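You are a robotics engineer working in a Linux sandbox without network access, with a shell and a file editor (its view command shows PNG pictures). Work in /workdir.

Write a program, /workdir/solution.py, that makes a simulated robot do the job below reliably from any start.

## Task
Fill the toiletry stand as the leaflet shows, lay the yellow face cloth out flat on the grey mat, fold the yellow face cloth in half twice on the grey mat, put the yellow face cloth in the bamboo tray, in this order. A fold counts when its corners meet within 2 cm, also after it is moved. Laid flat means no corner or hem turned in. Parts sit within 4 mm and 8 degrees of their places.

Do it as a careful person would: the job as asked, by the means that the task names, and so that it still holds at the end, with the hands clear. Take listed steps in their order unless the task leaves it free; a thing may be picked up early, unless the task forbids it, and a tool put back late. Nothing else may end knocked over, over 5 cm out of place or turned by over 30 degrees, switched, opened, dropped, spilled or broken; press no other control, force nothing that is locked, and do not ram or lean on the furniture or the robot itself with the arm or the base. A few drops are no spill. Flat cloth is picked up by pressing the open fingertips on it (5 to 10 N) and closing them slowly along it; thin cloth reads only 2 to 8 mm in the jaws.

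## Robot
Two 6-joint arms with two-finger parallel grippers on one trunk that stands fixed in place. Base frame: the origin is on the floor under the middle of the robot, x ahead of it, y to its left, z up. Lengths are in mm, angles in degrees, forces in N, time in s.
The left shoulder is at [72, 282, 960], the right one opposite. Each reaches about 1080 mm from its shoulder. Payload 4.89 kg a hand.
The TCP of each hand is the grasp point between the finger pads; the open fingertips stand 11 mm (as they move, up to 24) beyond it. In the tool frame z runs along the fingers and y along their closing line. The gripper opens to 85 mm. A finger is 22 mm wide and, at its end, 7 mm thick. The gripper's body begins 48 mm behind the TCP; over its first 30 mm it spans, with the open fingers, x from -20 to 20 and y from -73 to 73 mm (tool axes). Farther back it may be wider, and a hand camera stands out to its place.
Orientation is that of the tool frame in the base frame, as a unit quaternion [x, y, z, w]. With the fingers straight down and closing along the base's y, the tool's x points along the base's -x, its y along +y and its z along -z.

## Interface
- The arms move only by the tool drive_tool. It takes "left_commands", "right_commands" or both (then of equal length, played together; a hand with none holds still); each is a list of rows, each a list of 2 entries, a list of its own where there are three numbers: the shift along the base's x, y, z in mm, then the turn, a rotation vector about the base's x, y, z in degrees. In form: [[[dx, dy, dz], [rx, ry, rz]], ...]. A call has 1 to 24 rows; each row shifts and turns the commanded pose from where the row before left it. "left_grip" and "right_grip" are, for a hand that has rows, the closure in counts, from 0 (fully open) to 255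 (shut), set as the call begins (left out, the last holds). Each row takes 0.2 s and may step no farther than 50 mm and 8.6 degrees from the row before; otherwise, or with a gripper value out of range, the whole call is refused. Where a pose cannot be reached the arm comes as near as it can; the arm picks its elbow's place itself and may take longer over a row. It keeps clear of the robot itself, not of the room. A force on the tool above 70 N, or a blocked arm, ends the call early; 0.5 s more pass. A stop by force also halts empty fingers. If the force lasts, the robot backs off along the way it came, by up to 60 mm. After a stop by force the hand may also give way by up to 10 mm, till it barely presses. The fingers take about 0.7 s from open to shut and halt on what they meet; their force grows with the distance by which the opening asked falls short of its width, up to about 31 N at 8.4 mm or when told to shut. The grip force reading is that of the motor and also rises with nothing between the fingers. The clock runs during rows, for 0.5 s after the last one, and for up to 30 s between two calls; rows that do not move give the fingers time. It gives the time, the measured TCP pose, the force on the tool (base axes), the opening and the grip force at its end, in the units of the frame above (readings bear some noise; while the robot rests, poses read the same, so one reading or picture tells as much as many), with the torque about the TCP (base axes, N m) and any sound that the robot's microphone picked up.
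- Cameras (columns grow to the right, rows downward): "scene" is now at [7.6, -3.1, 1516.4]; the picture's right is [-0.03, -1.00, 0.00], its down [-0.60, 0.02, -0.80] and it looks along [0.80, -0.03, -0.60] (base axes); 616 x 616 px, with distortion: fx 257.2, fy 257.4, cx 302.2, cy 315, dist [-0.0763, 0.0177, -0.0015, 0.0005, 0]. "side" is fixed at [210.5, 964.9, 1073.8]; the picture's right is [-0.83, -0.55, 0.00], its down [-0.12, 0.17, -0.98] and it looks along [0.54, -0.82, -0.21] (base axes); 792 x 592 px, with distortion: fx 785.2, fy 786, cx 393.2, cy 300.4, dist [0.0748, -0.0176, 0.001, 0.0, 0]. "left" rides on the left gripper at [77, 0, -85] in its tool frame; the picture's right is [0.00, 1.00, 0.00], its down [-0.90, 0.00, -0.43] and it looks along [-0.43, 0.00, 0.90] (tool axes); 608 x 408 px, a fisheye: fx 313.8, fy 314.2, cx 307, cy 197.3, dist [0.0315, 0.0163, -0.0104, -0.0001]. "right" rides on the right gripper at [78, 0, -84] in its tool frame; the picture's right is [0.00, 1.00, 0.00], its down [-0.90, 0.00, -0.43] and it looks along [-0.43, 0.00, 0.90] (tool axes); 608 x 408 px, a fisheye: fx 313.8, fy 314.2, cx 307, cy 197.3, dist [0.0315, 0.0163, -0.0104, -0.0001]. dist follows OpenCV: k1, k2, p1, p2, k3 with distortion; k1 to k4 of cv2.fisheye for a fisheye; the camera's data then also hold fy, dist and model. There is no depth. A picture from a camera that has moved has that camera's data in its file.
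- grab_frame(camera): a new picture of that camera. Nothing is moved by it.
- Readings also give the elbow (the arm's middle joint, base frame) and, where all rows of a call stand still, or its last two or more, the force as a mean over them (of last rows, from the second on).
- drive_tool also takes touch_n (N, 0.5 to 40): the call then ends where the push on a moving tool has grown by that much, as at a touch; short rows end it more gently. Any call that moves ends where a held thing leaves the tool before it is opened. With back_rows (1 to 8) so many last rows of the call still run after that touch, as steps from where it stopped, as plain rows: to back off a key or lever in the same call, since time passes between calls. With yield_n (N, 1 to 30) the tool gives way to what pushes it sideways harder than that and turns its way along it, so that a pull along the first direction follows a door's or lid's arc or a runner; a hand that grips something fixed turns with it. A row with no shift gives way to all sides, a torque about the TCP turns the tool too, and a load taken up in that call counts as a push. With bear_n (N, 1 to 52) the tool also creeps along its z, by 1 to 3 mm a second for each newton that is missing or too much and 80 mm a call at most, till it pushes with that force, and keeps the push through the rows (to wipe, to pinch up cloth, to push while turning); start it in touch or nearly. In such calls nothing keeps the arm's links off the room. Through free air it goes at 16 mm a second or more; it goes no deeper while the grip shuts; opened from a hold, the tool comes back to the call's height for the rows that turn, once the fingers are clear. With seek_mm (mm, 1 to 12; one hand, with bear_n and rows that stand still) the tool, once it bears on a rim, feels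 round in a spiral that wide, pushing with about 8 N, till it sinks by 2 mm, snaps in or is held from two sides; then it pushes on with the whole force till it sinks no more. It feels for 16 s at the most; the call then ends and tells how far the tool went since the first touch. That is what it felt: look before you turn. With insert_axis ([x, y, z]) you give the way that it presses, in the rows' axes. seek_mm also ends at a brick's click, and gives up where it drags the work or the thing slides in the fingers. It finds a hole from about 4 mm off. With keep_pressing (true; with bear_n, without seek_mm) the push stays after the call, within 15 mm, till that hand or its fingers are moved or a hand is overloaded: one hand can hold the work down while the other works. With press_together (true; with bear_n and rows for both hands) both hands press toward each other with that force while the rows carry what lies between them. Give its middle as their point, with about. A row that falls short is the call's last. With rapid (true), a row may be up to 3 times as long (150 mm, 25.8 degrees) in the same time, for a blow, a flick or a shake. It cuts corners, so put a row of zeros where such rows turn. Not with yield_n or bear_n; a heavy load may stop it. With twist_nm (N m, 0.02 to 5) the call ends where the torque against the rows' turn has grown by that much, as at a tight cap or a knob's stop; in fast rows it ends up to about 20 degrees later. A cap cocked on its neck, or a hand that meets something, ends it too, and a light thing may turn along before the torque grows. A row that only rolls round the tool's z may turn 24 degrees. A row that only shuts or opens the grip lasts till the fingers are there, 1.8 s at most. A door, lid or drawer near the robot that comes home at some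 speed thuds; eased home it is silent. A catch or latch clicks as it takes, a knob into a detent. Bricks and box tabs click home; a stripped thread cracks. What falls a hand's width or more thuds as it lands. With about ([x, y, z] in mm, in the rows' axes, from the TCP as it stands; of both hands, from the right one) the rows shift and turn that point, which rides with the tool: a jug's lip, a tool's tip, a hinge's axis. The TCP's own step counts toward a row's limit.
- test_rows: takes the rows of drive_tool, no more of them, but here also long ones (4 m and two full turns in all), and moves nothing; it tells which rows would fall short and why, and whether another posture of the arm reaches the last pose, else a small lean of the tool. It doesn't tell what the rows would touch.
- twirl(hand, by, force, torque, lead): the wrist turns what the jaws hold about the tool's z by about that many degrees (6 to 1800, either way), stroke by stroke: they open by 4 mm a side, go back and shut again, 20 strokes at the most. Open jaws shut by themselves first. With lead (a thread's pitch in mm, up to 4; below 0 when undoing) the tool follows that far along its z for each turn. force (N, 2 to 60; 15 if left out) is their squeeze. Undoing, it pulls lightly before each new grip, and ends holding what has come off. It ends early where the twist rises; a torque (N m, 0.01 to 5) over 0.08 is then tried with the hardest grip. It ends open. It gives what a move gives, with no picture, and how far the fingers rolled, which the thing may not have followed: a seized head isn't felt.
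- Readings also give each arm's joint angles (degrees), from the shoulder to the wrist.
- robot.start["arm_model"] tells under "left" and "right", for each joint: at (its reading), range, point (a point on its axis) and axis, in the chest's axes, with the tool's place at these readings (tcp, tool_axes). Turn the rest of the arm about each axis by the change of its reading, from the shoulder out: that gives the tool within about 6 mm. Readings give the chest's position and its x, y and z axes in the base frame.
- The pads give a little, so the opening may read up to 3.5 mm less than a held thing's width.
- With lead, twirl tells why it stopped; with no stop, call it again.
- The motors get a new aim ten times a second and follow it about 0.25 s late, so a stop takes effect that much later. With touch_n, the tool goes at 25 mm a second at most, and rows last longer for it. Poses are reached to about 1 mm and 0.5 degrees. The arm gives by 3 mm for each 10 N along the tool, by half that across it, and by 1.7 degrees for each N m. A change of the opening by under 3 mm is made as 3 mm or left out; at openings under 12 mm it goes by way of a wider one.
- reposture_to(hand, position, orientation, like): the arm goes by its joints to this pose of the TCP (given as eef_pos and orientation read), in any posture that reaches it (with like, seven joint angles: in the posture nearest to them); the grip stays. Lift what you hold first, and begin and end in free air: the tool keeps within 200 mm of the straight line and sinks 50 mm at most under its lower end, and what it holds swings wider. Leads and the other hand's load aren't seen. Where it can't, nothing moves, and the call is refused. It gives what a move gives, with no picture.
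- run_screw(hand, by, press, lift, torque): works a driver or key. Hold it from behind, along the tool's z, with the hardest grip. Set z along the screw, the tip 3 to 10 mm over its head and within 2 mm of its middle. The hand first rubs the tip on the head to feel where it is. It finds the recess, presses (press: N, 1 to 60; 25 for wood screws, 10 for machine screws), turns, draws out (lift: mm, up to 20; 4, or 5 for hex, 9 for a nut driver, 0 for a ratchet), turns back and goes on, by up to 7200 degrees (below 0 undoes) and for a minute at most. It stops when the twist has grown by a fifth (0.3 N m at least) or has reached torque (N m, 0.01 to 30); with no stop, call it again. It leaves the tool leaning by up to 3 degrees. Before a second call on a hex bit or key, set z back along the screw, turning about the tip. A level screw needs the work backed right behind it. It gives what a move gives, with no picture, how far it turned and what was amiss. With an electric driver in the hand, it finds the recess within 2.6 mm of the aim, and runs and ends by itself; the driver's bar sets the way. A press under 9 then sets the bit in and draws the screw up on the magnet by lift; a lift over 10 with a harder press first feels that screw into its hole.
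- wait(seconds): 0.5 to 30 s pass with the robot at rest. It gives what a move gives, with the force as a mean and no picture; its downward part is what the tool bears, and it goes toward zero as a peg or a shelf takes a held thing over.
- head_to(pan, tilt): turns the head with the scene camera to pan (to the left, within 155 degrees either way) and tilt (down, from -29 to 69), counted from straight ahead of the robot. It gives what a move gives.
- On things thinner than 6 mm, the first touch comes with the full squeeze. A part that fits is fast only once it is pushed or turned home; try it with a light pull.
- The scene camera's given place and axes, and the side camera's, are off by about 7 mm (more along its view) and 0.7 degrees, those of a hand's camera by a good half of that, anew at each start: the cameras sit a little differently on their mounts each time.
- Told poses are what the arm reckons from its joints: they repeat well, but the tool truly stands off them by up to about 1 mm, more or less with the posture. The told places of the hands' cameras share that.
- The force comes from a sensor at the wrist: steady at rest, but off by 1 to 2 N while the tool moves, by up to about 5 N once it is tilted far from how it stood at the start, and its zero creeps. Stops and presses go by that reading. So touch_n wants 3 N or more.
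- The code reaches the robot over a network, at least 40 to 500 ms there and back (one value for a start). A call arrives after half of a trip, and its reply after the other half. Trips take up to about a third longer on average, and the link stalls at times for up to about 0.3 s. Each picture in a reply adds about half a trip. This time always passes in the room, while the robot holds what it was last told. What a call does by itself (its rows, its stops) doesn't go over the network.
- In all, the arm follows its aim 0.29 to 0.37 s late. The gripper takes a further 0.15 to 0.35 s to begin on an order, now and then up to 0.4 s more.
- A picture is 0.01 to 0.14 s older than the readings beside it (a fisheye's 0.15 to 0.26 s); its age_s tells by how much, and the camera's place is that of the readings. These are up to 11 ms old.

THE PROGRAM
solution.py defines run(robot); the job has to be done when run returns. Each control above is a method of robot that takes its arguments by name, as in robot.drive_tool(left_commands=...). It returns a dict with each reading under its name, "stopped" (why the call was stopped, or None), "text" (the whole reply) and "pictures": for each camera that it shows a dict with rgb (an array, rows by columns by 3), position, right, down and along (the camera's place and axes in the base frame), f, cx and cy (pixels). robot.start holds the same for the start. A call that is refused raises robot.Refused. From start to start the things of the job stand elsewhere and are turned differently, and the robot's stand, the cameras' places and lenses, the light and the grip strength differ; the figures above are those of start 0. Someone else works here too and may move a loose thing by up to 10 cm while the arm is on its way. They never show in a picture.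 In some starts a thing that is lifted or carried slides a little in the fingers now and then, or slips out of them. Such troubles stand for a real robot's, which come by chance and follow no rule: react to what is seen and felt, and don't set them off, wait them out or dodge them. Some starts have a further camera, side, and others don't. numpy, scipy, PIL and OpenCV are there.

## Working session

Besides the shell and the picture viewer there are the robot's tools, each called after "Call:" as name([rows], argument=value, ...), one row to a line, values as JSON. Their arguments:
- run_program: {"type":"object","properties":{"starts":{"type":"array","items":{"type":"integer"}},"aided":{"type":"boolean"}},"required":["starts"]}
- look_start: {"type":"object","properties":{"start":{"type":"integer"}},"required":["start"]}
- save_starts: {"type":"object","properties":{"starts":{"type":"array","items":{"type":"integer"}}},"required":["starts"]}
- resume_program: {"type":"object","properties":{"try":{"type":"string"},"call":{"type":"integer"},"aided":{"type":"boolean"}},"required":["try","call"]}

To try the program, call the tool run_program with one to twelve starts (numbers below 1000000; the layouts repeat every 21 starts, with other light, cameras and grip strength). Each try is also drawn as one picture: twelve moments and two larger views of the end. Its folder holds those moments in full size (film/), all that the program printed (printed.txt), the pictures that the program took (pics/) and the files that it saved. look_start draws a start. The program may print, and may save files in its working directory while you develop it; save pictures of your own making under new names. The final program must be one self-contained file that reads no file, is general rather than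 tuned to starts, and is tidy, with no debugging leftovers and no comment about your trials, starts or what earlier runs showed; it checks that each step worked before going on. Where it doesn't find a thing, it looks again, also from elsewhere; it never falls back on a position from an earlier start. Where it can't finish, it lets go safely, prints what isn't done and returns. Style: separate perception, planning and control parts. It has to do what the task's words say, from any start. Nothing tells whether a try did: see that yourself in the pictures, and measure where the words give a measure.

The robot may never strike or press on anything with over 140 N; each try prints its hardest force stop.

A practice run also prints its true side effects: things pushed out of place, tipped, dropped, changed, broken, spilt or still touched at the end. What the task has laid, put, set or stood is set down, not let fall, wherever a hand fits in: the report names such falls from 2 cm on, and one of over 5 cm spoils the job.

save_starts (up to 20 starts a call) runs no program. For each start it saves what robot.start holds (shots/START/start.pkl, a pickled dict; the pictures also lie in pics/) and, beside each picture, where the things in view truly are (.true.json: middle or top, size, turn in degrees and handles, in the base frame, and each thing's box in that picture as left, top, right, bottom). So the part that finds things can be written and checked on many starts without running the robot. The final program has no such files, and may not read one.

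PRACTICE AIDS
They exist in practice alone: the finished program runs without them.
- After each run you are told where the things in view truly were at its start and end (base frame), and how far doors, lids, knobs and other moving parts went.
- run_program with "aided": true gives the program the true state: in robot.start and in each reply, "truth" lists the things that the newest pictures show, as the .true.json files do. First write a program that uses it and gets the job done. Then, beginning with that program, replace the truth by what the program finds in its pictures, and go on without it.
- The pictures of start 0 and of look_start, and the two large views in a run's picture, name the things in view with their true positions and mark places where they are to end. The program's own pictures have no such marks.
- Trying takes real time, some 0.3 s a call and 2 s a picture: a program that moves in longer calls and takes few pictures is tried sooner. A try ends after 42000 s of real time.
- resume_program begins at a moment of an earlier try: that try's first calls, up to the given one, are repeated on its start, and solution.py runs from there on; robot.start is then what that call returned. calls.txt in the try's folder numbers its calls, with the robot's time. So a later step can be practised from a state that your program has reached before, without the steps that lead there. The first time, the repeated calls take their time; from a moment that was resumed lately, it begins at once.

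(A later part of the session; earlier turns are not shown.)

```bash
cd /workdir/dev/src; cat 20_view.py 22_parts.py
```

```text
# ======================================================================================================
# Perception
# ======================================================================================================

MOUNT_SPREAD = np.array([10, 10, 10, 1, 1, 1, 0.5, 0.5])


class View:
    """A picture of a hand's fisheye camera, and what it takes to relate its pixels to the room.

    mount corrects the camera's told place and axes: three shifts and three turns in its own axes, then the
    arm's tilt about the base's x and y. white is the table's colour as this camera sees it."""

    def __init__(self, picture, hand_pose, opening, mount, white):
        self.picture, self.hand_pose, self.opening, self.white = picture, hand_pose, opening, white
        self.rgb = cv2.GaussianBlur(picture["rgb"].astype(np.float32), (0, 0), 0.7)
        self.focal = np.array([picture["f"], picture["fy"]])
        self.centre = np.array([picture["cx"], picture["cy"]])
        self._likenesses = {}
        self.remount(mount)

    def remount(self, mount):
        told = Rotation.from_matrix(np.transpose([self.picture[axis] for axis in ("right", "down", "along")]))
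        self.origin = self.picture["position"] + told.apply(mount[:3])
        turn, tilt = Rotation.from_rotvec([mount[3:6], [*mount[6:], 0]], degrees=True)
        self.axes = (tilt * told * turn).as_matrix()

    def _distortion(self, angle):
        return np.polyval([*self.picture["dist"][3::-1], 1], angle * angle)

    def project(self, points):
        local = (np.asarray(points, float) - self.origin) @ self.axes
        angle = np.minimum(np.arctan2(norm(local[..., :2], axis=-1), local[..., 2]), 1.4)
        return self.centre + self.focal * unit(local[..., :2]) * (angle * self._distortion(angle))[..., None]

    def rays(self, pixels):
        offset = (np.asarray(pixels, float) - self.centre) / self.focal
        angle = radius = norm(offset, axis=-1)
        for _ in range(6):
            angle = radius / self._distortion(angle)
        return at_height(unit(offset) * np.sin(angle)[..., None], np.cos(angle)) @ self.axes.T

    def to_plane(self, pixels, z):
        rays = self.rays(pixels)
        return self.origin[:2] + rays[..., :2] * ((z - self.origin[2]) / np.minimum(rays[..., 2], -0.05))[..., None]

    def sample(self, image, points):
        return pick(image, self.project(points))

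    def scale_at(self, point):
        """Pixels to the millimetre at a point."""
        return self.focal[0] / norm(point - self.origin)

    def shadow_of(self, solids, margin):
        """The pixels that convex solids, each given by its corners, cover."""
        mask = np.zeros(self.rgb.shape[:2], np.uint8)
        for points in solids:
            cv2.fillConvexPoly(mask, cv2.convexHull(np.round(self.project(points)).astype(np.int32)), 1)
        return cv2.dilate(mask, disc(margin)) > 0

    @cached_property
    def clear(self):
        """1 where the picture shows the room, 0 where the hand is in the way."""
        half, tip = self.opening / 2, tip_length(self.opening)
        boxes = [((-12, 12), (half, half + 8), (tip - 40, tip)),
                 ((-13, 13), (half + 3, half + 15), (tip - 58, tip - 24)),
                 ((-18, 18), (min(half, 20) + 10, half * 0.4 + 56), (-80, tip - 53)),
                 ((-20, 20), (0, 40), (-90, -56))]
        solids = [self.hand_pose.to_base(np.array(list(product(*box))) * [1, side, 1])
                  for box in boxes for side in (1, -1)]
        clear = ~self.shadow_of(solids, 5)
        clear[:2] = clear[-2:] = clear[:, :2] = clear[:, -2:] = False
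        return clear.astype(np.float32)

    @cached_property
    def lightness(self):
        return self.rgb.mean(-1)

    @cached_property
    def colour(self):
        """Each pixel's colour, in the terms of COLOURS."""
        tone = np.log((self.rgb + 6) / self.white)
        shade = np.log(self.lightness / np.percentile(self.lightness, 85) + 0.01)
        colour = np.dstack([tone[..., 0] - tone[..., 1], tone[..., 2] - tone[..., 1], shade])
        return (colour * COLOUR_WEIGHTS).astype(np.float32)

    def likeness(self, name):
        """From 0 to 1 for each pixel, and over 0.5 where this colour is nearer than any other known one."""
        if name not in self._likenesses:
            likeness = np.ones_like(self.lightness)
            for other, rival in COLOURS.items():
                if other != name and (name, other) != ("white", "mat"):
                    apart = np.subtract(COLOURS[name], rival) * COLOUR_WEIGHTS
                    toward = (apart / (apart @ apart)).astype(np.float32)
                    likeness = np.minimum(likeness, self.colour @ toward - np.float32(rival * COLOUR_WEIGHTS @ toward))
            self._likenesses[name] = np.maximum(likeness, 0)
        return self._likenesses[name]

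    @cached_property
    def yellowness(self):
        red, green, blue = np.moveaxis(self.rgb, -1, 0)
        return (np.minimum(red, green) - blue) / (np.maximum(red, green) + 10)

    def clear_of(self, bodies):
        return self.clear * ~self.shadow_of([solid for body in bodies for solid in body.solids], 3)

    def level_edges(self, image, clear, points, normals, z, reach):
        """edges_between, across edges that lie in a level plane."""
        starts, ends = (self.project(at_height(points + way * reach * normals, z)) for way in (-1, 1))
        return edges_between(image, clear, starts, ends)


class Plan:
    """A square piece of a level plane as a view shows it: an image whose columns run along x, rows along y."""

    def __init__(self, view, centre, half, z, pitch=1.0):
        self.view, self.pitch, self.corner = view, pitch, np.asarray(centre, float)[:2] - half
        run = np.arange(0, 2 * half, pitch)
        self.points = np.dstack(np.meshgrid(run, run)) + self.corner
        self.pixels = view.project(at_height(self.points, z)).astype(np.float32)

    def of(self, image):
        return cv2.remap(np.asarray(image, np.float32), self.pixels, None, cv2.INTER_LINEAR)

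    def outlines(self, mask):
        """The outlines of the mask's patches, counter-clockwise, the largest first."""
        found, _ = cv2.findContours(mask.astype(np.uint8), cv2.RETR_EXTERNAL, cv2.CHAIN_APPROX_NONE)
        found = [c if cv2.contourArea(c, True) > 0 else c[::-1] for c in found]
        return [c[:, 0] * self.pitch + self.corner for c in sorted(found, key=cv2.contourArea, reverse=True)]


def pick(image, pixels):
    return map_coordinates(image, [pixels[..., 1], pixels[..., 0]], order=1, cval=0.0, output=np.float32)


def edges_between(image, clear, starts, ends):
    """The pixel on each line from start to end where the image falls most steeply (an RGB image: where its
    colour changes most), and the size of that step: NaN where the place is hidden."""
    run = np.linspace(0, 1, 33)
    probes = starts[:, None] + run[:, None] * (ends - starts)[:, None]
    layers = np.array([pick(layer, probes) for layer in np.moveaxis(np.atleast_3d(image), -1, 0)])
    slopes = np.gradient(gaussian_filter1d(layers, 1.0, axis=2), axis=2)
    if len(layers) == 1:
        step = np.maximum(-slopes[0], 0)
    else:
        red, green, blue = slopes / (layers.mean(2, keepdims=True) + 6)
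        step = norm(np.dstack([red - green, blue - green, (red + green + blue) / 3]) * COLOUR_WEIGHTS, axis=2)
    step *= np.abs(np.arange(len(run)) - step.argmax(1)[:, None]) <= 8
    weight = np.maximum(step - 0.5 * step.max(1, keepdims=True), 0) + 1e-9
    share = weight @ run / weight.sum(1)
    size = np.where(pick(clear, probes).min(1) > 0.5, step.sum(1) * (np.abs(share - 0.5) < 0.43), np.nan)
    return starts + share[:, None] * (ends - starts), size


def hull_of(points):
    """The corners of the convex hull, and the outward normal of the side that begins at each."""
    corners = points[cv2.convexHull(points.astype(np.float32), returnPoints=False)[:, 0]]
    return corners, -left_of(unit(np.roll(corners, -1, 0) - corners))


def along_hull(points, count):
    """Evenly spaced points on the convex hull, and the outward normals there."""
    corners, normals = hull_of(points)
    sides = np.roll(corners, -1, 0) - corners
    ends = np.cumsum(norm(sides, axis=1))
    run = (np.arange(count) + 0.5) / count * ends[-1]
    side = np.searchsorted(ends, run)
    return corners[side] + sides[side] - unit(sides[side]) * (ends[side] - run)[:, None], normals[side]


def beyond_hull(points, probes):
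    """How far the probes lie outside the points' convex hull; negative inside."""
    corners, normals = hull_of(points)
    return (probes @ normals.T - (corners * normals).sum(1)).max(1)


def disc(radius):
    return cv2.getStructuringElement(cv2.MORPH_ELLIPSE, (2 * radius + 1, 2 * radius + 1))


def opened(mask, radius):
    return cv2.morphologyEx(mask.astype(np.uint8), cv2.MORPH_OPEN, disc(radius))


def area_of(outline):
    return cv2.contourArea(np.asarray(outline, np.float32))


# ------------------------------------------------------------------------------------------------------
# The mat, which also serves to calibrate the cameras
# ------------------------------------------------------------------------------------------------------

def find_mat(view):
    """The mat as the most rectangular dark grey patch of about its size, or None."""
    z = USUAL_TABLE_HEIGHT + MAT_THICKNESS
    plan = Plan(view, view.to_plane(view.centre, z), 600, z, pitch=3.0)
    lightness, usable = plan.of(view.lightness), (plan.of(view.clear) > 0.5) & (plan.of(view.yellowness) < 0.12)
    bright = np.percentile(view.lightness, 90)
    best, best_fill = None, 0.9
    for level in np.arange(0.4, 0.85, 0.05):
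        for outline in plan.outlines(opened(usable & (lightness < level * bright), 2))[:5]:
            rect = enclosing_rect(outline, z)
            if 290 < rect.size.min() and rect.size.max() < 430 and area_of(outline) / rect.size.prod() > best_fill:
                best, best_fill = rect, area_of(outline) / rect.size.prod()
    return best


def calibrate(views, mat):
    """Fit the mat and the cameras' mounts to the mat's edges, seen from many sides.
    views holds a list of views for each hand. Gives the mat and the mounts."""
    def unpack(values):
        return Rect(values[:2], values[2], values[3:5], values[5]), dict(zip(HANDS, np.split(values[6:], 2)))

    def misfit(values, seen):
        rect, mounts = unpack(values)
        errors = [mount / MOUNT_SPREAD for mount in mounts.values()]
        for hand, view, pixels in seen:
            view.remount(mounts[hand])
            errors.append(rect.outside_by(view.to_plane(pixels, rect.z)) * 300 / (view.origin[2] - rect.z))
        return np.concatenate(errors)

    values = np.concatenate([mat.centre, [mat.yaw], mat.size, [mat.z], np.zeros(2 * len(MOUNT_SPREAD))])
    for reach in (18, 8, 4, 4):
        mat, mounts = unpack(values)
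        seen = []
        for hand in HANDS:
            for view in views[hand]:
                view.remount(mounts[hand])
                pixels, fall = view.level_edges(-view.lightness, view.clear, *mat.rim(30), mat.z, reach)
                seen.append((hand, view, pixels[fall > 20]))
        values = least_squares(misfit, values, args=(seen,), loss="cauchy", f_scale=reach / 8, x_scale="jac").x
    return unpack(values)


def table_colour(views, mat):
    """The table's colour just beside the mat."""
    points, normals = mat.rim(30)
    points = at_height(points + 12 * normals, mat.z - MAT_THICKNESS)
    colours = np.concatenate([
        np.stack([view.sample(view.rgb[..., i], points) for i in range(3)], -1)[view.sample(view.clear, points) > 0.5]
        for view in views]) + 6
    return np.median(colours / colours[:, 1:2], axis=0)


@dataclass(frozen=True)
class Edge:
    """The table's near edge: a point on it, and the direction from there into the table."""
    point: np.ndarray
    inward: np.ndarray

    def overhang(self, points):
        return (self.point - np.asarray(points, float)[..., :2]) @ self.inward


def find_table_edge(views, mat):
    """The line in front of the mat along which the table's colour ends."""
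    z, points = mat.z - MAT_THICKNESS, []
    run = np.arange(6.0, 150.0)
    probes = mat.to_base(np.dstack(np.meshgrid(-mat.size[0] / 2 - run, np.linspace(-0.5, 0.5, 25) * mat.size[1])))
    for view in views:
        colours = np.stack([view.sample(layer, at_height(probes, z)) for layer in np.moveaxis(view.colour, -1, 0)], -1)
        change = norm(gaussian_filter1d(colours, 1.0, axis=1) - colours[:, :4].mean(1, keepdims=True), axis=2)
        ends = np.arange(len(probes)), (change > 0.06).argmax(1)
        visible = np.minimum.accumulate(view.sample(view.clear, at_height(probes, z)), axis=1) > 0.5
        points.extend(probes[ends][visible[ends] & (ends[1] > 0)])
    if len(points) < len(probes):
        raise Trouble("the table's edge is not to be seen")
    local = mat.to_local(points)
    line = least_squares(lambda line: np.polyval(line, local[:, 1]) - local[:, 0], [0, np.median(local[:, 0])],
                         loss="cauchy", f_scale=1.5).x
    return Edge(mat.to_base([line[1], 0]), unit([1, -line[0]]) @ mat.axes)


# ------------------------------------------------------------------------------------------------------
# The parts, the stand and the tray
# ------------------------------------------------------------------------------------------------------

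UPRIGHT = 8.0   # the most that an upright part seems to lean
WEAKEST_EDGE, GOOD_FIT = 0.05, 0.6
FAIR_MATCH, GOOD_MATCH, SURE_MATCH = 0.3, 0.5, 0.75


def silhouette_edges(view, clear, body, reach):
    """For each solid of the body: the edges near its silhouette, as edges_between gives them."""
    silhouettes, edges = [view.project(solid) for solid in body.solids], []
    reach = reach * view.scale_at(body.middle)
    image = view.likeness(SOAP.colour) if body.part is SOAP else view.rgb  # a dark gap rings the soap in its dish
    for i, silhouette in enumerate(silhouettes):
        rim, normals = along_hull(silhouette, 32 if i else 64)
        for in_front in silhouettes[i + 1:]:
            visible = beyond_hull(in_front, rim) > reach / 2
            rim, normals = rim[visible], normals[visible]
        edges.append(edges_between(image, clear, rim - normals * reach, rim + normals * reach))
    return edges


def match(view, clear, body):
    """From 0 to 1: how well the picture agrees with the body, in its outline and in its colour."""
    scale, shares = view.scale_at(body.middle), []
    for solid, (pixels, steps) in zip(body.solids, silhouette_edges(view, clear, body, max(2.2, 4 / scale))):
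        agreeing = (np.abs(beyond_hull(view.project(solid), pixels)) < 1.2 + 0.5 * scale) & (steps > WEAKEST_EDGE)
        shares.append(agreeing.sum() / max(np.isfinite(steps).sum(), 0.4 * len(steps), 1))
    coloured = (view.likeness(body.part.colour) > 0.5) & (clear > 0.5)
    inside = view.shadow_of(body.solids[:1], 0) & ~view.shadow_of(body.solids[1:], 0) & (clear > 0.5)
    around = view.shadow_of(body.solids, int(8 * scale) + 2) & ~view.shadow_of(body.solids, int(1.5 * scale) + 1)
    filled = (coloured & inside).sum() / max(inside.sum(), 1)
    spilt = (coloured & around).sum() / max(around.sum(), 1)
    return float(np.mean(shares) * min(1.0, filled / 0.25) * (1 - spilt))


def fit_body(view, clear, body, shifts, turns=(), reaches=(6, 4, 2.5)):
    """Move a body till its silhouette lies on the picture's edges.
    shifts are vectors and turns are rotation vectors, each as long as that motion is likely to be."""
    shifts, turns = np.reshape(shifts, (-1, 3)), np.reshape(turns, (-1, 3))
    scale, solids = view.scale_at(body.middle), [solid - body.middle for solid in body.solids]

    def motion(values):
        turn = Rotation.from_rotvec(values[len(shifts):] @ turns, degrees=True)
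        return body.middle + values[:len(shifts)] @ shifts, turn

    def moved(values):
        place, turn = motion(values)
        return replace(body, foot=place + turn.apply(body.foot - body.middle), axis=turn.apply(body.axis))

    def misfit(values, seen):
        place, turn = motion(values)
        return np.concatenate([beyond_hull(view.project(place + turn.apply(solid)), pixels) / scale
                               for solid, pixels in zip(solids, seen)] + [0.4 * values])

    values = np.zeros(len(shifts) + len(turns))
    for reach in reaches:
        seen = [pixels[step > WEAKEST_EDGE] for pixels, step in silhouette_edges(view, clear, moved(values), reach)]
        values = least_squares(misfit, values, args=(seen,), loss="cauchy", f_scale=reach / 5, ftol=1e-3).x
    return moved(values)


def spots_of(view, part, area):
    """Pixels in the middle of patches that have the part's colour and about its size."""
    z = area.z + part.profile[-1][0] * 0.75
    plan = Plan(view, area.centre, area.size.max() / 2, z, pitch=3.0)
    patch = plan.of(view.likeness(part.colour) * view.clear > 0.5)
    score = cv2.GaussianBlur(patch, (0, 0), part.radius / 6) - cv2.GaussianBlur(patch, (0, 0), part.radius / 1.5)
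    peaks = (score > 0.15) & (score == cv2.dilate(score, disc(6))) & (area.outside_by(plan.points) < 0)
    return plan.pixels[peaks][np.argsort(-score[peaks])][:6]


def guesses_at(view, part, spot, z):
    """The part on a level surface behind a pixel: upright, then on its side along the patch of its colour."""
    body_height = part.profile[-1][0]
    for share in (0.75, 0.55, 0.95):
        yield standing(part, view.to_plane(spot, z + body_height * share), z)
    plan = Plan(view, view.to_plane(spot, z + part.radius), body_height, z + part.radius)
    patch = plan.points[plan.of(view.likeness(part.colour) * view.clear) > 0.5]
    if part.height > 2 * part.radius and len(patch) > 10:
        middle, direction = line_through(patch)
        for axis in at_height([direction, -direction], 0):
            yield Body(part, at_height(middle, z + part.radius) - axis * body_height / 2, axis)


def guesses_on(view, part, spot, stand):
    """The part in a hole of the stand or on top of it, if the pixel shows a place there."""
    for hole in STAND_PARTS if part is not SOAP else [SOAP]:
        body = seated(part, stand).moved(at_height((hole.hole - part.hole) * stand.axes[0], 0))
        if norm(view.project(body.middle) - spot) < 30 * view.scale_at(body.middle):
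            yield body
    yield from (body for body in guesses_at(view, part, spot, stand.z) if stand.outside_by(body.middle) < 5)


def fit_resting(view, clear, body):
    """fit_body, by the motions that leave the body resting on a level surface."""
    return fit_body(view, clear, body, 10 * np.eye(3)[:2], 20 * UP if body.tilt > 45 else ())


def find_part(view, part, area, stand=None):
    """The part within an area, or None, and how well it matches. It may lie or lean, but more likely stands."""
    def rated(body):
        return body, match(view, view.clear, body) - 0.1 * (body.tilt > UPRIGHT)

    found = [(None, 0.0)]
    for spot in spots_of(view, part, area):
        guesses = chain(guesses_at(view, part, spot, area.z), guesses_on(view, part, spot, stand) if stand else ())
        found += [rated(fit_resting(view, view.clear, guess)) for guess in guesses]
        if max(quality for _, quality in found) > SURE_MATCH:
            break
    body, quality = max(found, key=lambda option: option[1])
    if body and quality < SURE_MATCH:
        leaning, better = rated(fit_body(view, view.clear, body, 10 * np.eye(3), 20 * np.eye(3), reaches=(9, 6, 4, 2.5)))
        if better > quality + 0.1 and leaning.axis @ body.axis < np.cos(np.radians(UPRIGHT)):
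            body, quality = leaning, better
    return (body if quality > GOOD_MATCH else None), quality


def find_again(view, body, others=()):
    """The body once more, near where it is thought to rest, or None."""
    clear, away = view.clear_of(others), at_height(unit(body.foot[:2] - view.origin[:2]), 0)
    fits = [fit_resting(view, clear, body.moved(shift * away)) for shift in (0, -5, 5)]
    found = max(fits, key=lambda fit: match(view, clear, fit))
    return found if match(view, clear, found) > GOOD_MATCH else None


def find_in_hand(view, body):
    """The held body, at another place only if it clearly is not where it was thought to be; or None."""
    slides = sorted(np.arange(-6, body.part.height - body.part.tip_height, 6), key=abs)
    fits = [fit_body(view, view.clear, body.moved(-slide * UP), np.diag([0.5, 0.5, 8]), reaches=(4, 2.5))
            for slide in slides]
    matches = [match(view, view.clear, fit) - 0.05 * (norm(fit.foot - body.foot) > 4) for fit in fits]
    found = fits[int(np.argmax(matches))]
    if max(matches) < GOOD_MATCH:
        return None
    return found if norm(found.foot - body.foot) > 4 else body


def find_seated(view, part, stand, others=()):
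    """The part if it sits in its place in the stand, else None."""
    clear, place = view.clear_of(others), seated(part, stand)
    found = fit_body(view, clear, place, 3 * np.eye(3)[:2], reaches=(3.5, 2.5))
    least_match, farthest = (FAIR_MATCH, 4.0) if part is SOAP else (GOOD_MATCH, 2.5)
    return found if match(view, clear, found) > least_match and norm(found.foot - place.foot) < farthest else None


def box_points(rect, height):
    """Points on the top and bottom rims of a box whose top is the rectangle."""
    rim = rect.rim(2, share=1.0)[0]
    return np.concatenate([at_height(rim, rect.z), at_height(rim, rect.z - height)])


def fit_box(view, likeness, clear, rect, height, holes=(), focus=None, reaches=(9, 5, 3)):
    """Move a box on the table till its outline lies on the edges of its colour and its holes, given as
    (place along it, radius), lie on dark discs. What is near the focus counts most.
    Gives the box and the share of the visible edges that agree with it."""
    darkness, arc = -np.log(view.lightness + 6), np.arange(-110, 111, 7.5)
    near_rims = [heading(arc + bearing(view.origin[:2] - rect.to_base([place, 0]))) for place, _ in holes]

    def outline(box):
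        return view.to_plane(view.project(box_points(box, height)), box.z)

    def misfit(values, rim, discs):
        box = replace(rect, centre=values[:2], yaw=values[2])
        errors = [beyond_hull(outline(box), rim) - values[3]]
        errors += [norm(box.to_local(disc) - [place, 0], axis=1) - radius - values[4]
                   for disc, (place, radius) in zip(discs, holes)]
        return np.concatenate(errors)

    def weighted(values, rim, discs):
        points = np.concatenate([rim, *discs])
        weight = 1 if focus is None else 0.3 + np.exp(-(norm(points - focus, axis=1) / 60) ** 2)
        drift = values - [*rect.centre, rect.yaw, 0, 0]
        return np.concatenate([misfit(values, rim, discs) * weight, drift * [0.02, 0.02, 0.05, 1, 1]])

    values, box = np.array([*rect.centre, rect.yaw, 0, 0]), rect
    for reach in reaches:
        edges = [view.level_edges(likeness, clear, *along_hull(outline(box), 120), box.z, reach)]
        edges += [view.level_edges(darkness, clear, box.to_base([place, 0]) + radius * ring, ring, box.z, reach)
                  for (place, radius), ring in zip(holes, near_rims)]
        rim, *discs = [view.to_plane(pixels[fall > 0.15], box.z) for pixels, fall in edges]
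        values = least_squares(weighted, values, args=(rim, discs), loss="cauchy", f_scale=reach / 6).x
        box = replace(rect, centre=values[:2], yaw=values[2])
    visible = sum(np.isfinite(fall).sum() for _, fall in edges)
    return box, float((np.abs(misfit(values, rim, discs)) < 1.5).sum() / max(visible, 50))


def fit_stand(view, stand, filled, bodies, focus=None):
    """The stand near where it is thought to be, and how well it fits. filled are the parts that are in it."""
    holes = [(part.hole, part.profile[0][1] + 1.2) for part in STAND_PARTS if part not in filled]
    clear = view.clear_of(list(bodies) + [seated(part, stand) for part in filled])
    return fit_box(view, view.likeness("walnut"), clear, stand, STAND_HEIGHT, holes, focus)


def boxes_of(view, likeness, area, size, height):
    """Rough places of boxes of this size and colour, with their length along their first axis."""
    plan = Plan(view, area.centre, area.size.max() / 2, area.z + height, pitch=2.0)
    patches = cv2.morphologyEx(opened(plan.of(likeness * view.clear) > 0.5, 1), cv2.MORPH_CLOSE, disc(3))
    for outline in plan.outlines(patches)[:4]:
        rect = enclosing_rect(outline, area.z + height)
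        if rect.size[1] > 1.3 * rect.size[0]:
            rect = enclosing_rect(outline, rect.z, 90)
        if np.all(np.abs(rect.size - size - 8) < 28):
            yield replace(rect, size=size)


def find_stand(view, area, filled):
    """The stand, with its first axis toward the mug's hole, or None."""
    best, best_fit = None, 0.55
    wood = np.max([view.likeness(name) for name in ["walnut"] + [part.colour for part in filled if part.cap]], axis=0)
    for rect in boxes_of(view, wood, area, STAND_SIZE, STAND_HEIGHT):
        for turn in (0, 180):
            stand, _ = fit_stand(view, replace(rect, yaw=rect.yaw + turn), filled, ())
            stand, fit = fit_stand(view, stand, filled, ())
            fit += 0.05 * sum(find_seated(view, part, stand) is not None for part in filled)
            if fit > best_fit:
                best, best_fit = stand, fit
    return best


def find_tray(view, area):
    """The tray's rim, or None."""
    wood = np.maximum(view.likeness("bamboo"), view.likeness("walnut")) * (view.yellowness < CLOTH_YELLOWNESS)
    for rect in boxes_of(view, wood, area, TRAY_SIZE, TRAY_HEIGHT):
        tray, fit = fit_box(view, wood, view.clear, rect, TRAY_HEIGHT)
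        if fit > 0.4:
            return tray
    return None
```

```bash
cd /workdir/dev/src; cat 24_cloth.py 26_judge.py 30_plan_parts.py
```

```text
# ------------------------------------------------------------------------------------------------------
# The cloth
# ------------------------------------------------------------------------------------------------------

@dataclass(frozen=True)
class Tip:
    """A pointed place of the cloth's outline: the point, where its two edges would meet, and their directions."""
    index: int
    pos: np.ndarray
    apex: np.ndarray
    edges: np.ndarray

    @property
    def angle(self):
        return (bearing(self.edges[0]) - bearing(self.edges[1])) % 360

    @property
    def inward(self):
        return unit(self.edges.sum(0))

    @property
    def flaw(self):
        """How unlike a true corner of the cloth it is: under 1 for most of those, over 2 for most folds."""
        return abs(self.angle - 90) / 25 + norm(self.apex - self.pos) / 6


class Cloth:
    """The cloth's outline from above, counter-clockwise with a point every millimetre, and which of
    its points are true edges rather than the border of the picture or of the hand."""

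    def __init__(self, outline, seen, z):
        self.outline, self.seen, self.z = outline, seen, z
        self.centre = outline.mean(0)

    @property
    def is_whole(self):
        return bool(self.seen.mean() > 0.98)

    def depth_at(self, point):
        """How far a point lies inside the outline."""
        return cv2.pointPolygonTest(self.outline.astype(np.float32), tuple(map(float, point)), True)

    def stretch(self, first, last):
        """The outline from one index on to another."""
        return self.outline[np.arange(first, first + (last - first) % len(self.outline) + 1) % len(self.outline)]

    @cached_property
    def tips(self):
        before, after = (np.roll(self.outline, shift, 0) - self.outline for shift in (22, -22))
        angles = np.degrees(np.arctan2(cross(after, before), (before * after).sum(1))) % 360
        peaks = (angles < 150) & (angles == minimum_filter1d(angles, 31, mode="wrap"))
        tips = []
        for i in np.flatnonzero(peaks & minimum_filter1d(self.seen, 41, mode="wrap")):
            lines = [line_through(self.stretch(i - 39, i - 8)), line_through(self.stretch(i + 8, i + 39))]
            edges = np.array([direction * np.sign(direction @ (middle - self.outline[i])) for middle, direction in lines])
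            if 20 < (bearing(edges[0]) - bearing(edges[1])) % 360 < 150:
                apex, near = crossing(*lines), self.stretch(i - 15, i + 15)
                tips.append(Tip(int(i), near[norm(near - apex, axis=1).argmin()], apex, edges))
        return tips

    def bow(self, tip, other):
        """How far the outline strays from the straight line between two tips, on its straighter way round."""
        return min(float(np.abs(cross(self.stretch(a.index, b.index) - a.pos, unit(b.pos - a.pos))).max())
                   for a, b in ((tip, other), (other, tip)))

    @cached_property
    def corners(self):
        """The four-sided figure that fits the outline: far left, near left, near right, far right."""
        rect = enclosing_rect(self.outline, 0.0)
        corners = []
        for signs in ((1, 1), (-1, 1), (-1, -1), (1, -1)):
            local = rect.to_local(self.outline) / rect.size * signs
            halves = [(local[:, axis] > 0) & (np.abs(local[:, 1 - axis] - 0.22) < 0.17) for axis in (0, 1)]
            if min(half.sum() for half in halves) < 10:
                return rect.corners
            corners.append(crossing(*(line_through(self.outline[half]) for half in halves)))
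        return np.array(corners)

    def corner_toward(self, direction):
        """The figure's corner that lies farthest in a direction, and the way from it along the diagonal."""
        index = int(np.argmax(self.corners @ direction))
        return self.corners[index], unit(self.corners[index - 2] - self.corners[index])

    @property
    def size(self):
        """The figure's depth (from near to far) and width."""
        sides = norm(self.corners - np.roll(self.corners, -1, 0), axis=1)
        return np.array([sides[0] + sides[2], sides[1] + sides[3]]) / 2

    @property
    def bluntness(self):
        """How far the outline stays from the figure's corners, at the worst."""
        return float(norm(self.corners[:, None] - self.outline, axis=2).min(1).max())

    @property
    def waviness(self):
        """How far the outline strays from the figure's sides, at the worst."""
        return float(np.abs(beyond_hull(self.corners, self.outline)).max())


def find_cloth(view, z):
    """The cloth, taken to lie at a height, or None."""
    plan = Plan(view, view.to_plane(view.centre, z), 480, z)
    clear = plan.of(view.clear) > 0.99
    outlines = plan.outlines(opened(clear & (plan.of(view.yellowness) > CLOTH_YELLOWNESS), 1))
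    if not outlines or area_of(outlines[0]) < (CLOTH_SIDE / 4) ** 2:
        return None
    ring = gaussian_filter1d(outlines[0], 1.0, axis=0, mode="wrap")
    ring = np.vstack([ring, ring[:1]])
    run = np.concatenate([[0], np.cumsum(norm(np.diff(ring, axis=0), axis=1))])
    outline = np.stack([np.interp(np.arange(run[-1]), run, ring[:, axis]) for axis in (0, 1)], -1)
    inland = cv2.erode(clear.astype(np.float32), disc(4), borderValue=0)
    return Cloth(outline, pick(inland, outline - plan.corner) > 0.5, z)


def judge_flat(cloth, mat):
    """Whether the cloth lies on the mat with no corner or hem turned in."""
    return bool(cloth.is_whole and np.abs(cloth.size - CLOTH_SIDE).max() < 11 and cloth.bluntness < 9
                and cloth.waviness < 10 and mat.outside_by(cloth.corners).max() < 0)


def judge_folded(cloth, layers_deep, layers_wide):
    """Whether the outline is that of the cloth folded so often each way, with its corners together."""
    excess = cloth.size - CLOTH_SIDE / np.array([layers_deep, layers_wide])
    return bool(cloth.is_whole and -18 < excess.min() and excess.max() < 20 and cloth.bluntness < 22
                and cloth.waviness < 18)


def judge_unmoved(view, cloth):
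    """Whether the cloth under the hand still has its outline where it was."""
    outward = -left_of(unit(np.roll(cloth.outline, -8, 0) - np.roll(cloth.outline, 8, 0)))
    inside, outside = (at_height(cloth.outline + way * 12 * outward, cloth.z) for way in (-1, 1))
    near = norm(cloth.outline - view.hand_pose.pos[:2], axis=1) < 90
    visible = near & cloth.seen & (view.sample(view.clear, inside) > 0.9) & (view.sample(view.clear, outside) > 0.9)
    wrong = view.sample(view.yellowness, inside) < view.sample(view.yellowness, outside) + 0.15
    return bool((wrong & visible).sum() < 20 + 0.5 * visible.sum())


# ======================================================================================================
# Planning
# ======================================================================================================

def hand_spheres(pose, opening):
    """Spheres that cover the fingers, the gripper and its camera: their middles and their radii."""
    half = opening / 2
    paired = [(0, half + 3, tip_length(opening) - 10, 11), (0, half + 8, -10, 14), (0, half + 14, -35, 20),
              (0, 53, -63, 22), (0, 25, -68, 22)]
    spheres = np.array(paired + [(x, -y, z, radius) for x, y, z, radius in paired]
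                       + [(0, 0, -105, 42), (0, 0, -150, 45), (83, 0, -98, 28), (-50, 0, -120, 28)])
    return pose.to_base(spheres[:, :3]), spheres[:, 3]


def clearance(pose, opening, bodies, boxes=()):
    """The narrowest gap between the hand and bodies, or boxes that are given by their tops."""
    middles, radii = hand_spheres(pose, opening)
    distances = [body.distance_to(middles) for body in bodies]
    distances += [np.hypot(np.maximum(box.outside_by(middles), 0), np.maximum(middles[:, 2] - box.z, 0))
                  for box in boxes]
    return min([np.inf] + [float((distance - radii).min()) for distance in distances])


def yaws_closing_along(direction, liked):
    """The yaws at which the fingers close along a direction, the nearest to the liked one first."""
    return sorted(wrap(bearing(direction) - 90, 180) + np.array([-180, 0, 180]), key=lambda yaw: abs(yaw - liked))


def walls_of(tray):
    return [Rect(tray.to_base(normal * (tray.size - TRAY_WALL) / 2), tray.yaw,
                 np.where(normal, TRAY_WALL, tray.size), tray.z) for normal in SQUARE_NORMALS]


# ------------------------------------------------------------------------------------------------------
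# Taking and placing the parts
# ------------------------------------------------------------------------------------------------------

AMPLE_CLEARANCE = 14.0
CARRY_MARGIN = 24.0


@dataclass(frozen=True)
class Transfer:
    """How a part gets to its place: the hand's pose and opening as it takes it, and its yaw as it lets go."""
    grasp: Pose
    opening: float
    place_yaw: float


def grasp_pose(body, yaw, lean):
    """The pose that takes an upright part, leaning about the closing line only."""
    part = body.part
    pose = Pose(body.foot + UP * (part.tip_height + 11 * np.sin(np.radians(abs(lean)))), yaw, lean * heading(yaw))
    along, tips = pose.axes[:, 2], tip_length(2 * part.radius)
    return pose.moved(at_height(along * min(tips, part.height / 5), 0) - along * tips)


def release_opening(part):
    return 2 * part.radius + 14


def placing_pose(pose, body, foot, yaw):
    """The pose in which a hand that holds the body has its foot at a place, after turning it about the vertical."""
    turn = heading(yaw - pose.yaw)
    turned = Pose(pose.pos, yaw, pose.lean[0] * turn + pose.lean[1] * left_of(turn))
    return turned.moved(foot - body.carried(pose, turned).foot)


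def plan_transfer(hand, body, goal, others, stand):
    """The way to take a part and to set it in its place that best keeps the hand clear of all else."""
    def best(place, lean, openings, boxes):
        """(merit, pose, opening) of the best grasp of a part at a place."""
        options = []
        for turn, opening in product(range(-105, 106, 15), openings):
            pose = grasp_pose(place, bearing(outward_from(hand, place.foot)) + turn, lean)
            if wrist_span(hand, pose.up(100)) < LONGEST_SPAN - 5:
                gap = min(clearance(pose, opening, others, boxes), AMPLE_CLEARANCE)
                options.append((gap - 0.06 * abs(turn) - 0.25 * (openings[0] - opening), pose, opening))
        return max(options, key=lambda option: option[0], default=None)

    openings = [min(FULL_OPENING, 2 * body.part.radius + spare) for spare in (26, 14)]
    transfers = []
    for lean in range(0, 41, 4):
        take, place = best(body, lean, openings, [stand]), best(goal, lean, [release_opening(body.part)], [])
        if take and place:
            transfers.append((take[0] + place[0] - 0.2 * lean, Transfer(take[1], take[2], place[1].yaw)))
    if not transfers:
        raise Trouble(f"the {body.part.name} is out of reach")
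    return max(transfers, key=lambda option: option[0])[1]


def fallen_grasps(hand, body, opening, table_z):
    """Poses within reach that take a lying or leaning part across its middle, and how awkward they are."""
    toward_top, tips = unit(body.axis[:2]), tip_length(2 * body.part.radius)
    for yaw, lean, roll in product(yaws_closing_along(left_of(toward_top), 0), range(-30, 51, 10), (0, -12, 12, -22, 22)):
        pose = Pose(body.middle, yaw, -lean * toward_top).turned(Rotation.from_rotvec(roll * body.axis, degrees=True))
        pose = pose.moved((10 - tips) * pose.axes[:, 2])
        lowest = pose.to_base(list(product((-11, 11), (-opening / 2 - 5, opening / 2 + 5), [tips])))[:, 2].min()
        pose = pose.up(max(0, table_z + 1 - lowest))
        if yaw_is_possible(hand, pose.pos, pose.yaw) and wrist_span(hand, pose.up(60)) < LONGEST_SPAN:
            yield pose, 0.4 * abs(roll) + 0.1 * abs(lean)


def plan_righting(hand, body, spot, others, stand):
    """How to take a part that is not upright and to set it down at a free spot: upright if the hand can turn it
    so far, else on its side with its foot away from the robot. Gives the grasp, the opening and the last pose."""
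    opening, options = min(FULL_OPENING, 2 * body.part.radius + 22), []
    table = Rect(spot[:2], 0.0, np.array([2000.0, 2000.0]), stand.z - STAND_HEIGHT - 4)
    hinge, outward = at_height(-left_of(unit(body.axis[:2])), 0), outward_from(hand, spot)
    for grasp, awkwardness in fallen_grasps(hand, body, opening, stand.z - STAND_HEIGHT):
        merit = min(clearance(grasp, opening, others, [stand, table]), 4) * 3 - awkwardness
        for tilt, turn in product((0, 90), range(-180, 180, 30)):
            pose = grasp.turned(Rotation.from_rotvec(turn * UP, degrees=True)
                                * Rotation.from_rotvec((body.tilt - tilt) * hinge, degrees=True))
            held = body.carried(grasp, pose)
            pose = pose.moved(spot - at_height(held.middle, held.solids[0][:, 2].min()))
            if (norm(pose.lean) < 62 and yaw_is_possible(hand, spot, pose.yaw)
                    and wrist_span(hand, pose.up(150)) < LONGEST_SPAN and clearance(pose, opening, others, [stand, table]) > 2):
                worth = -40 - 10 * held.axis[:2] @ outward if tilt else (pose.lean @ outward - 2 * norm(pose.lean)) / 10
                options.append((merit + worth - abs(turn) / 60, grasp, pose))
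    if not options:
        raise Trouble(f"the {body.part.name} has fallen where the hand cannot take it")
    _, grasp, pose = max(options, key=lambda option: option[0])
    return grasp, opening, pose


def carry_height(body, goal, others, stand):
    """How high the foot has to be for the straight way to the goal."""
    way = np.linspace(body.foot[:2], goal.foot[:2], 40)
    tops = [other.top for other in others
            if norm(way - other.middle[:2], axis=1).min() < body.part.radius + other.part.radius + 21]
    return max([stand.z] + tops) + CARRY_MARGIN


def tap_offsets():
    """Where to try a part on its hole, the likeliest first."""
    rings = [radius * heading(np.arange(count) * 360 / count + turn)
             for radius, count, turn in ((1.7, 4, 0), (2.6, 4, 45), (3.6, 8, 0))]
    return np.concatenate([[[0, 0]], *rings])
```

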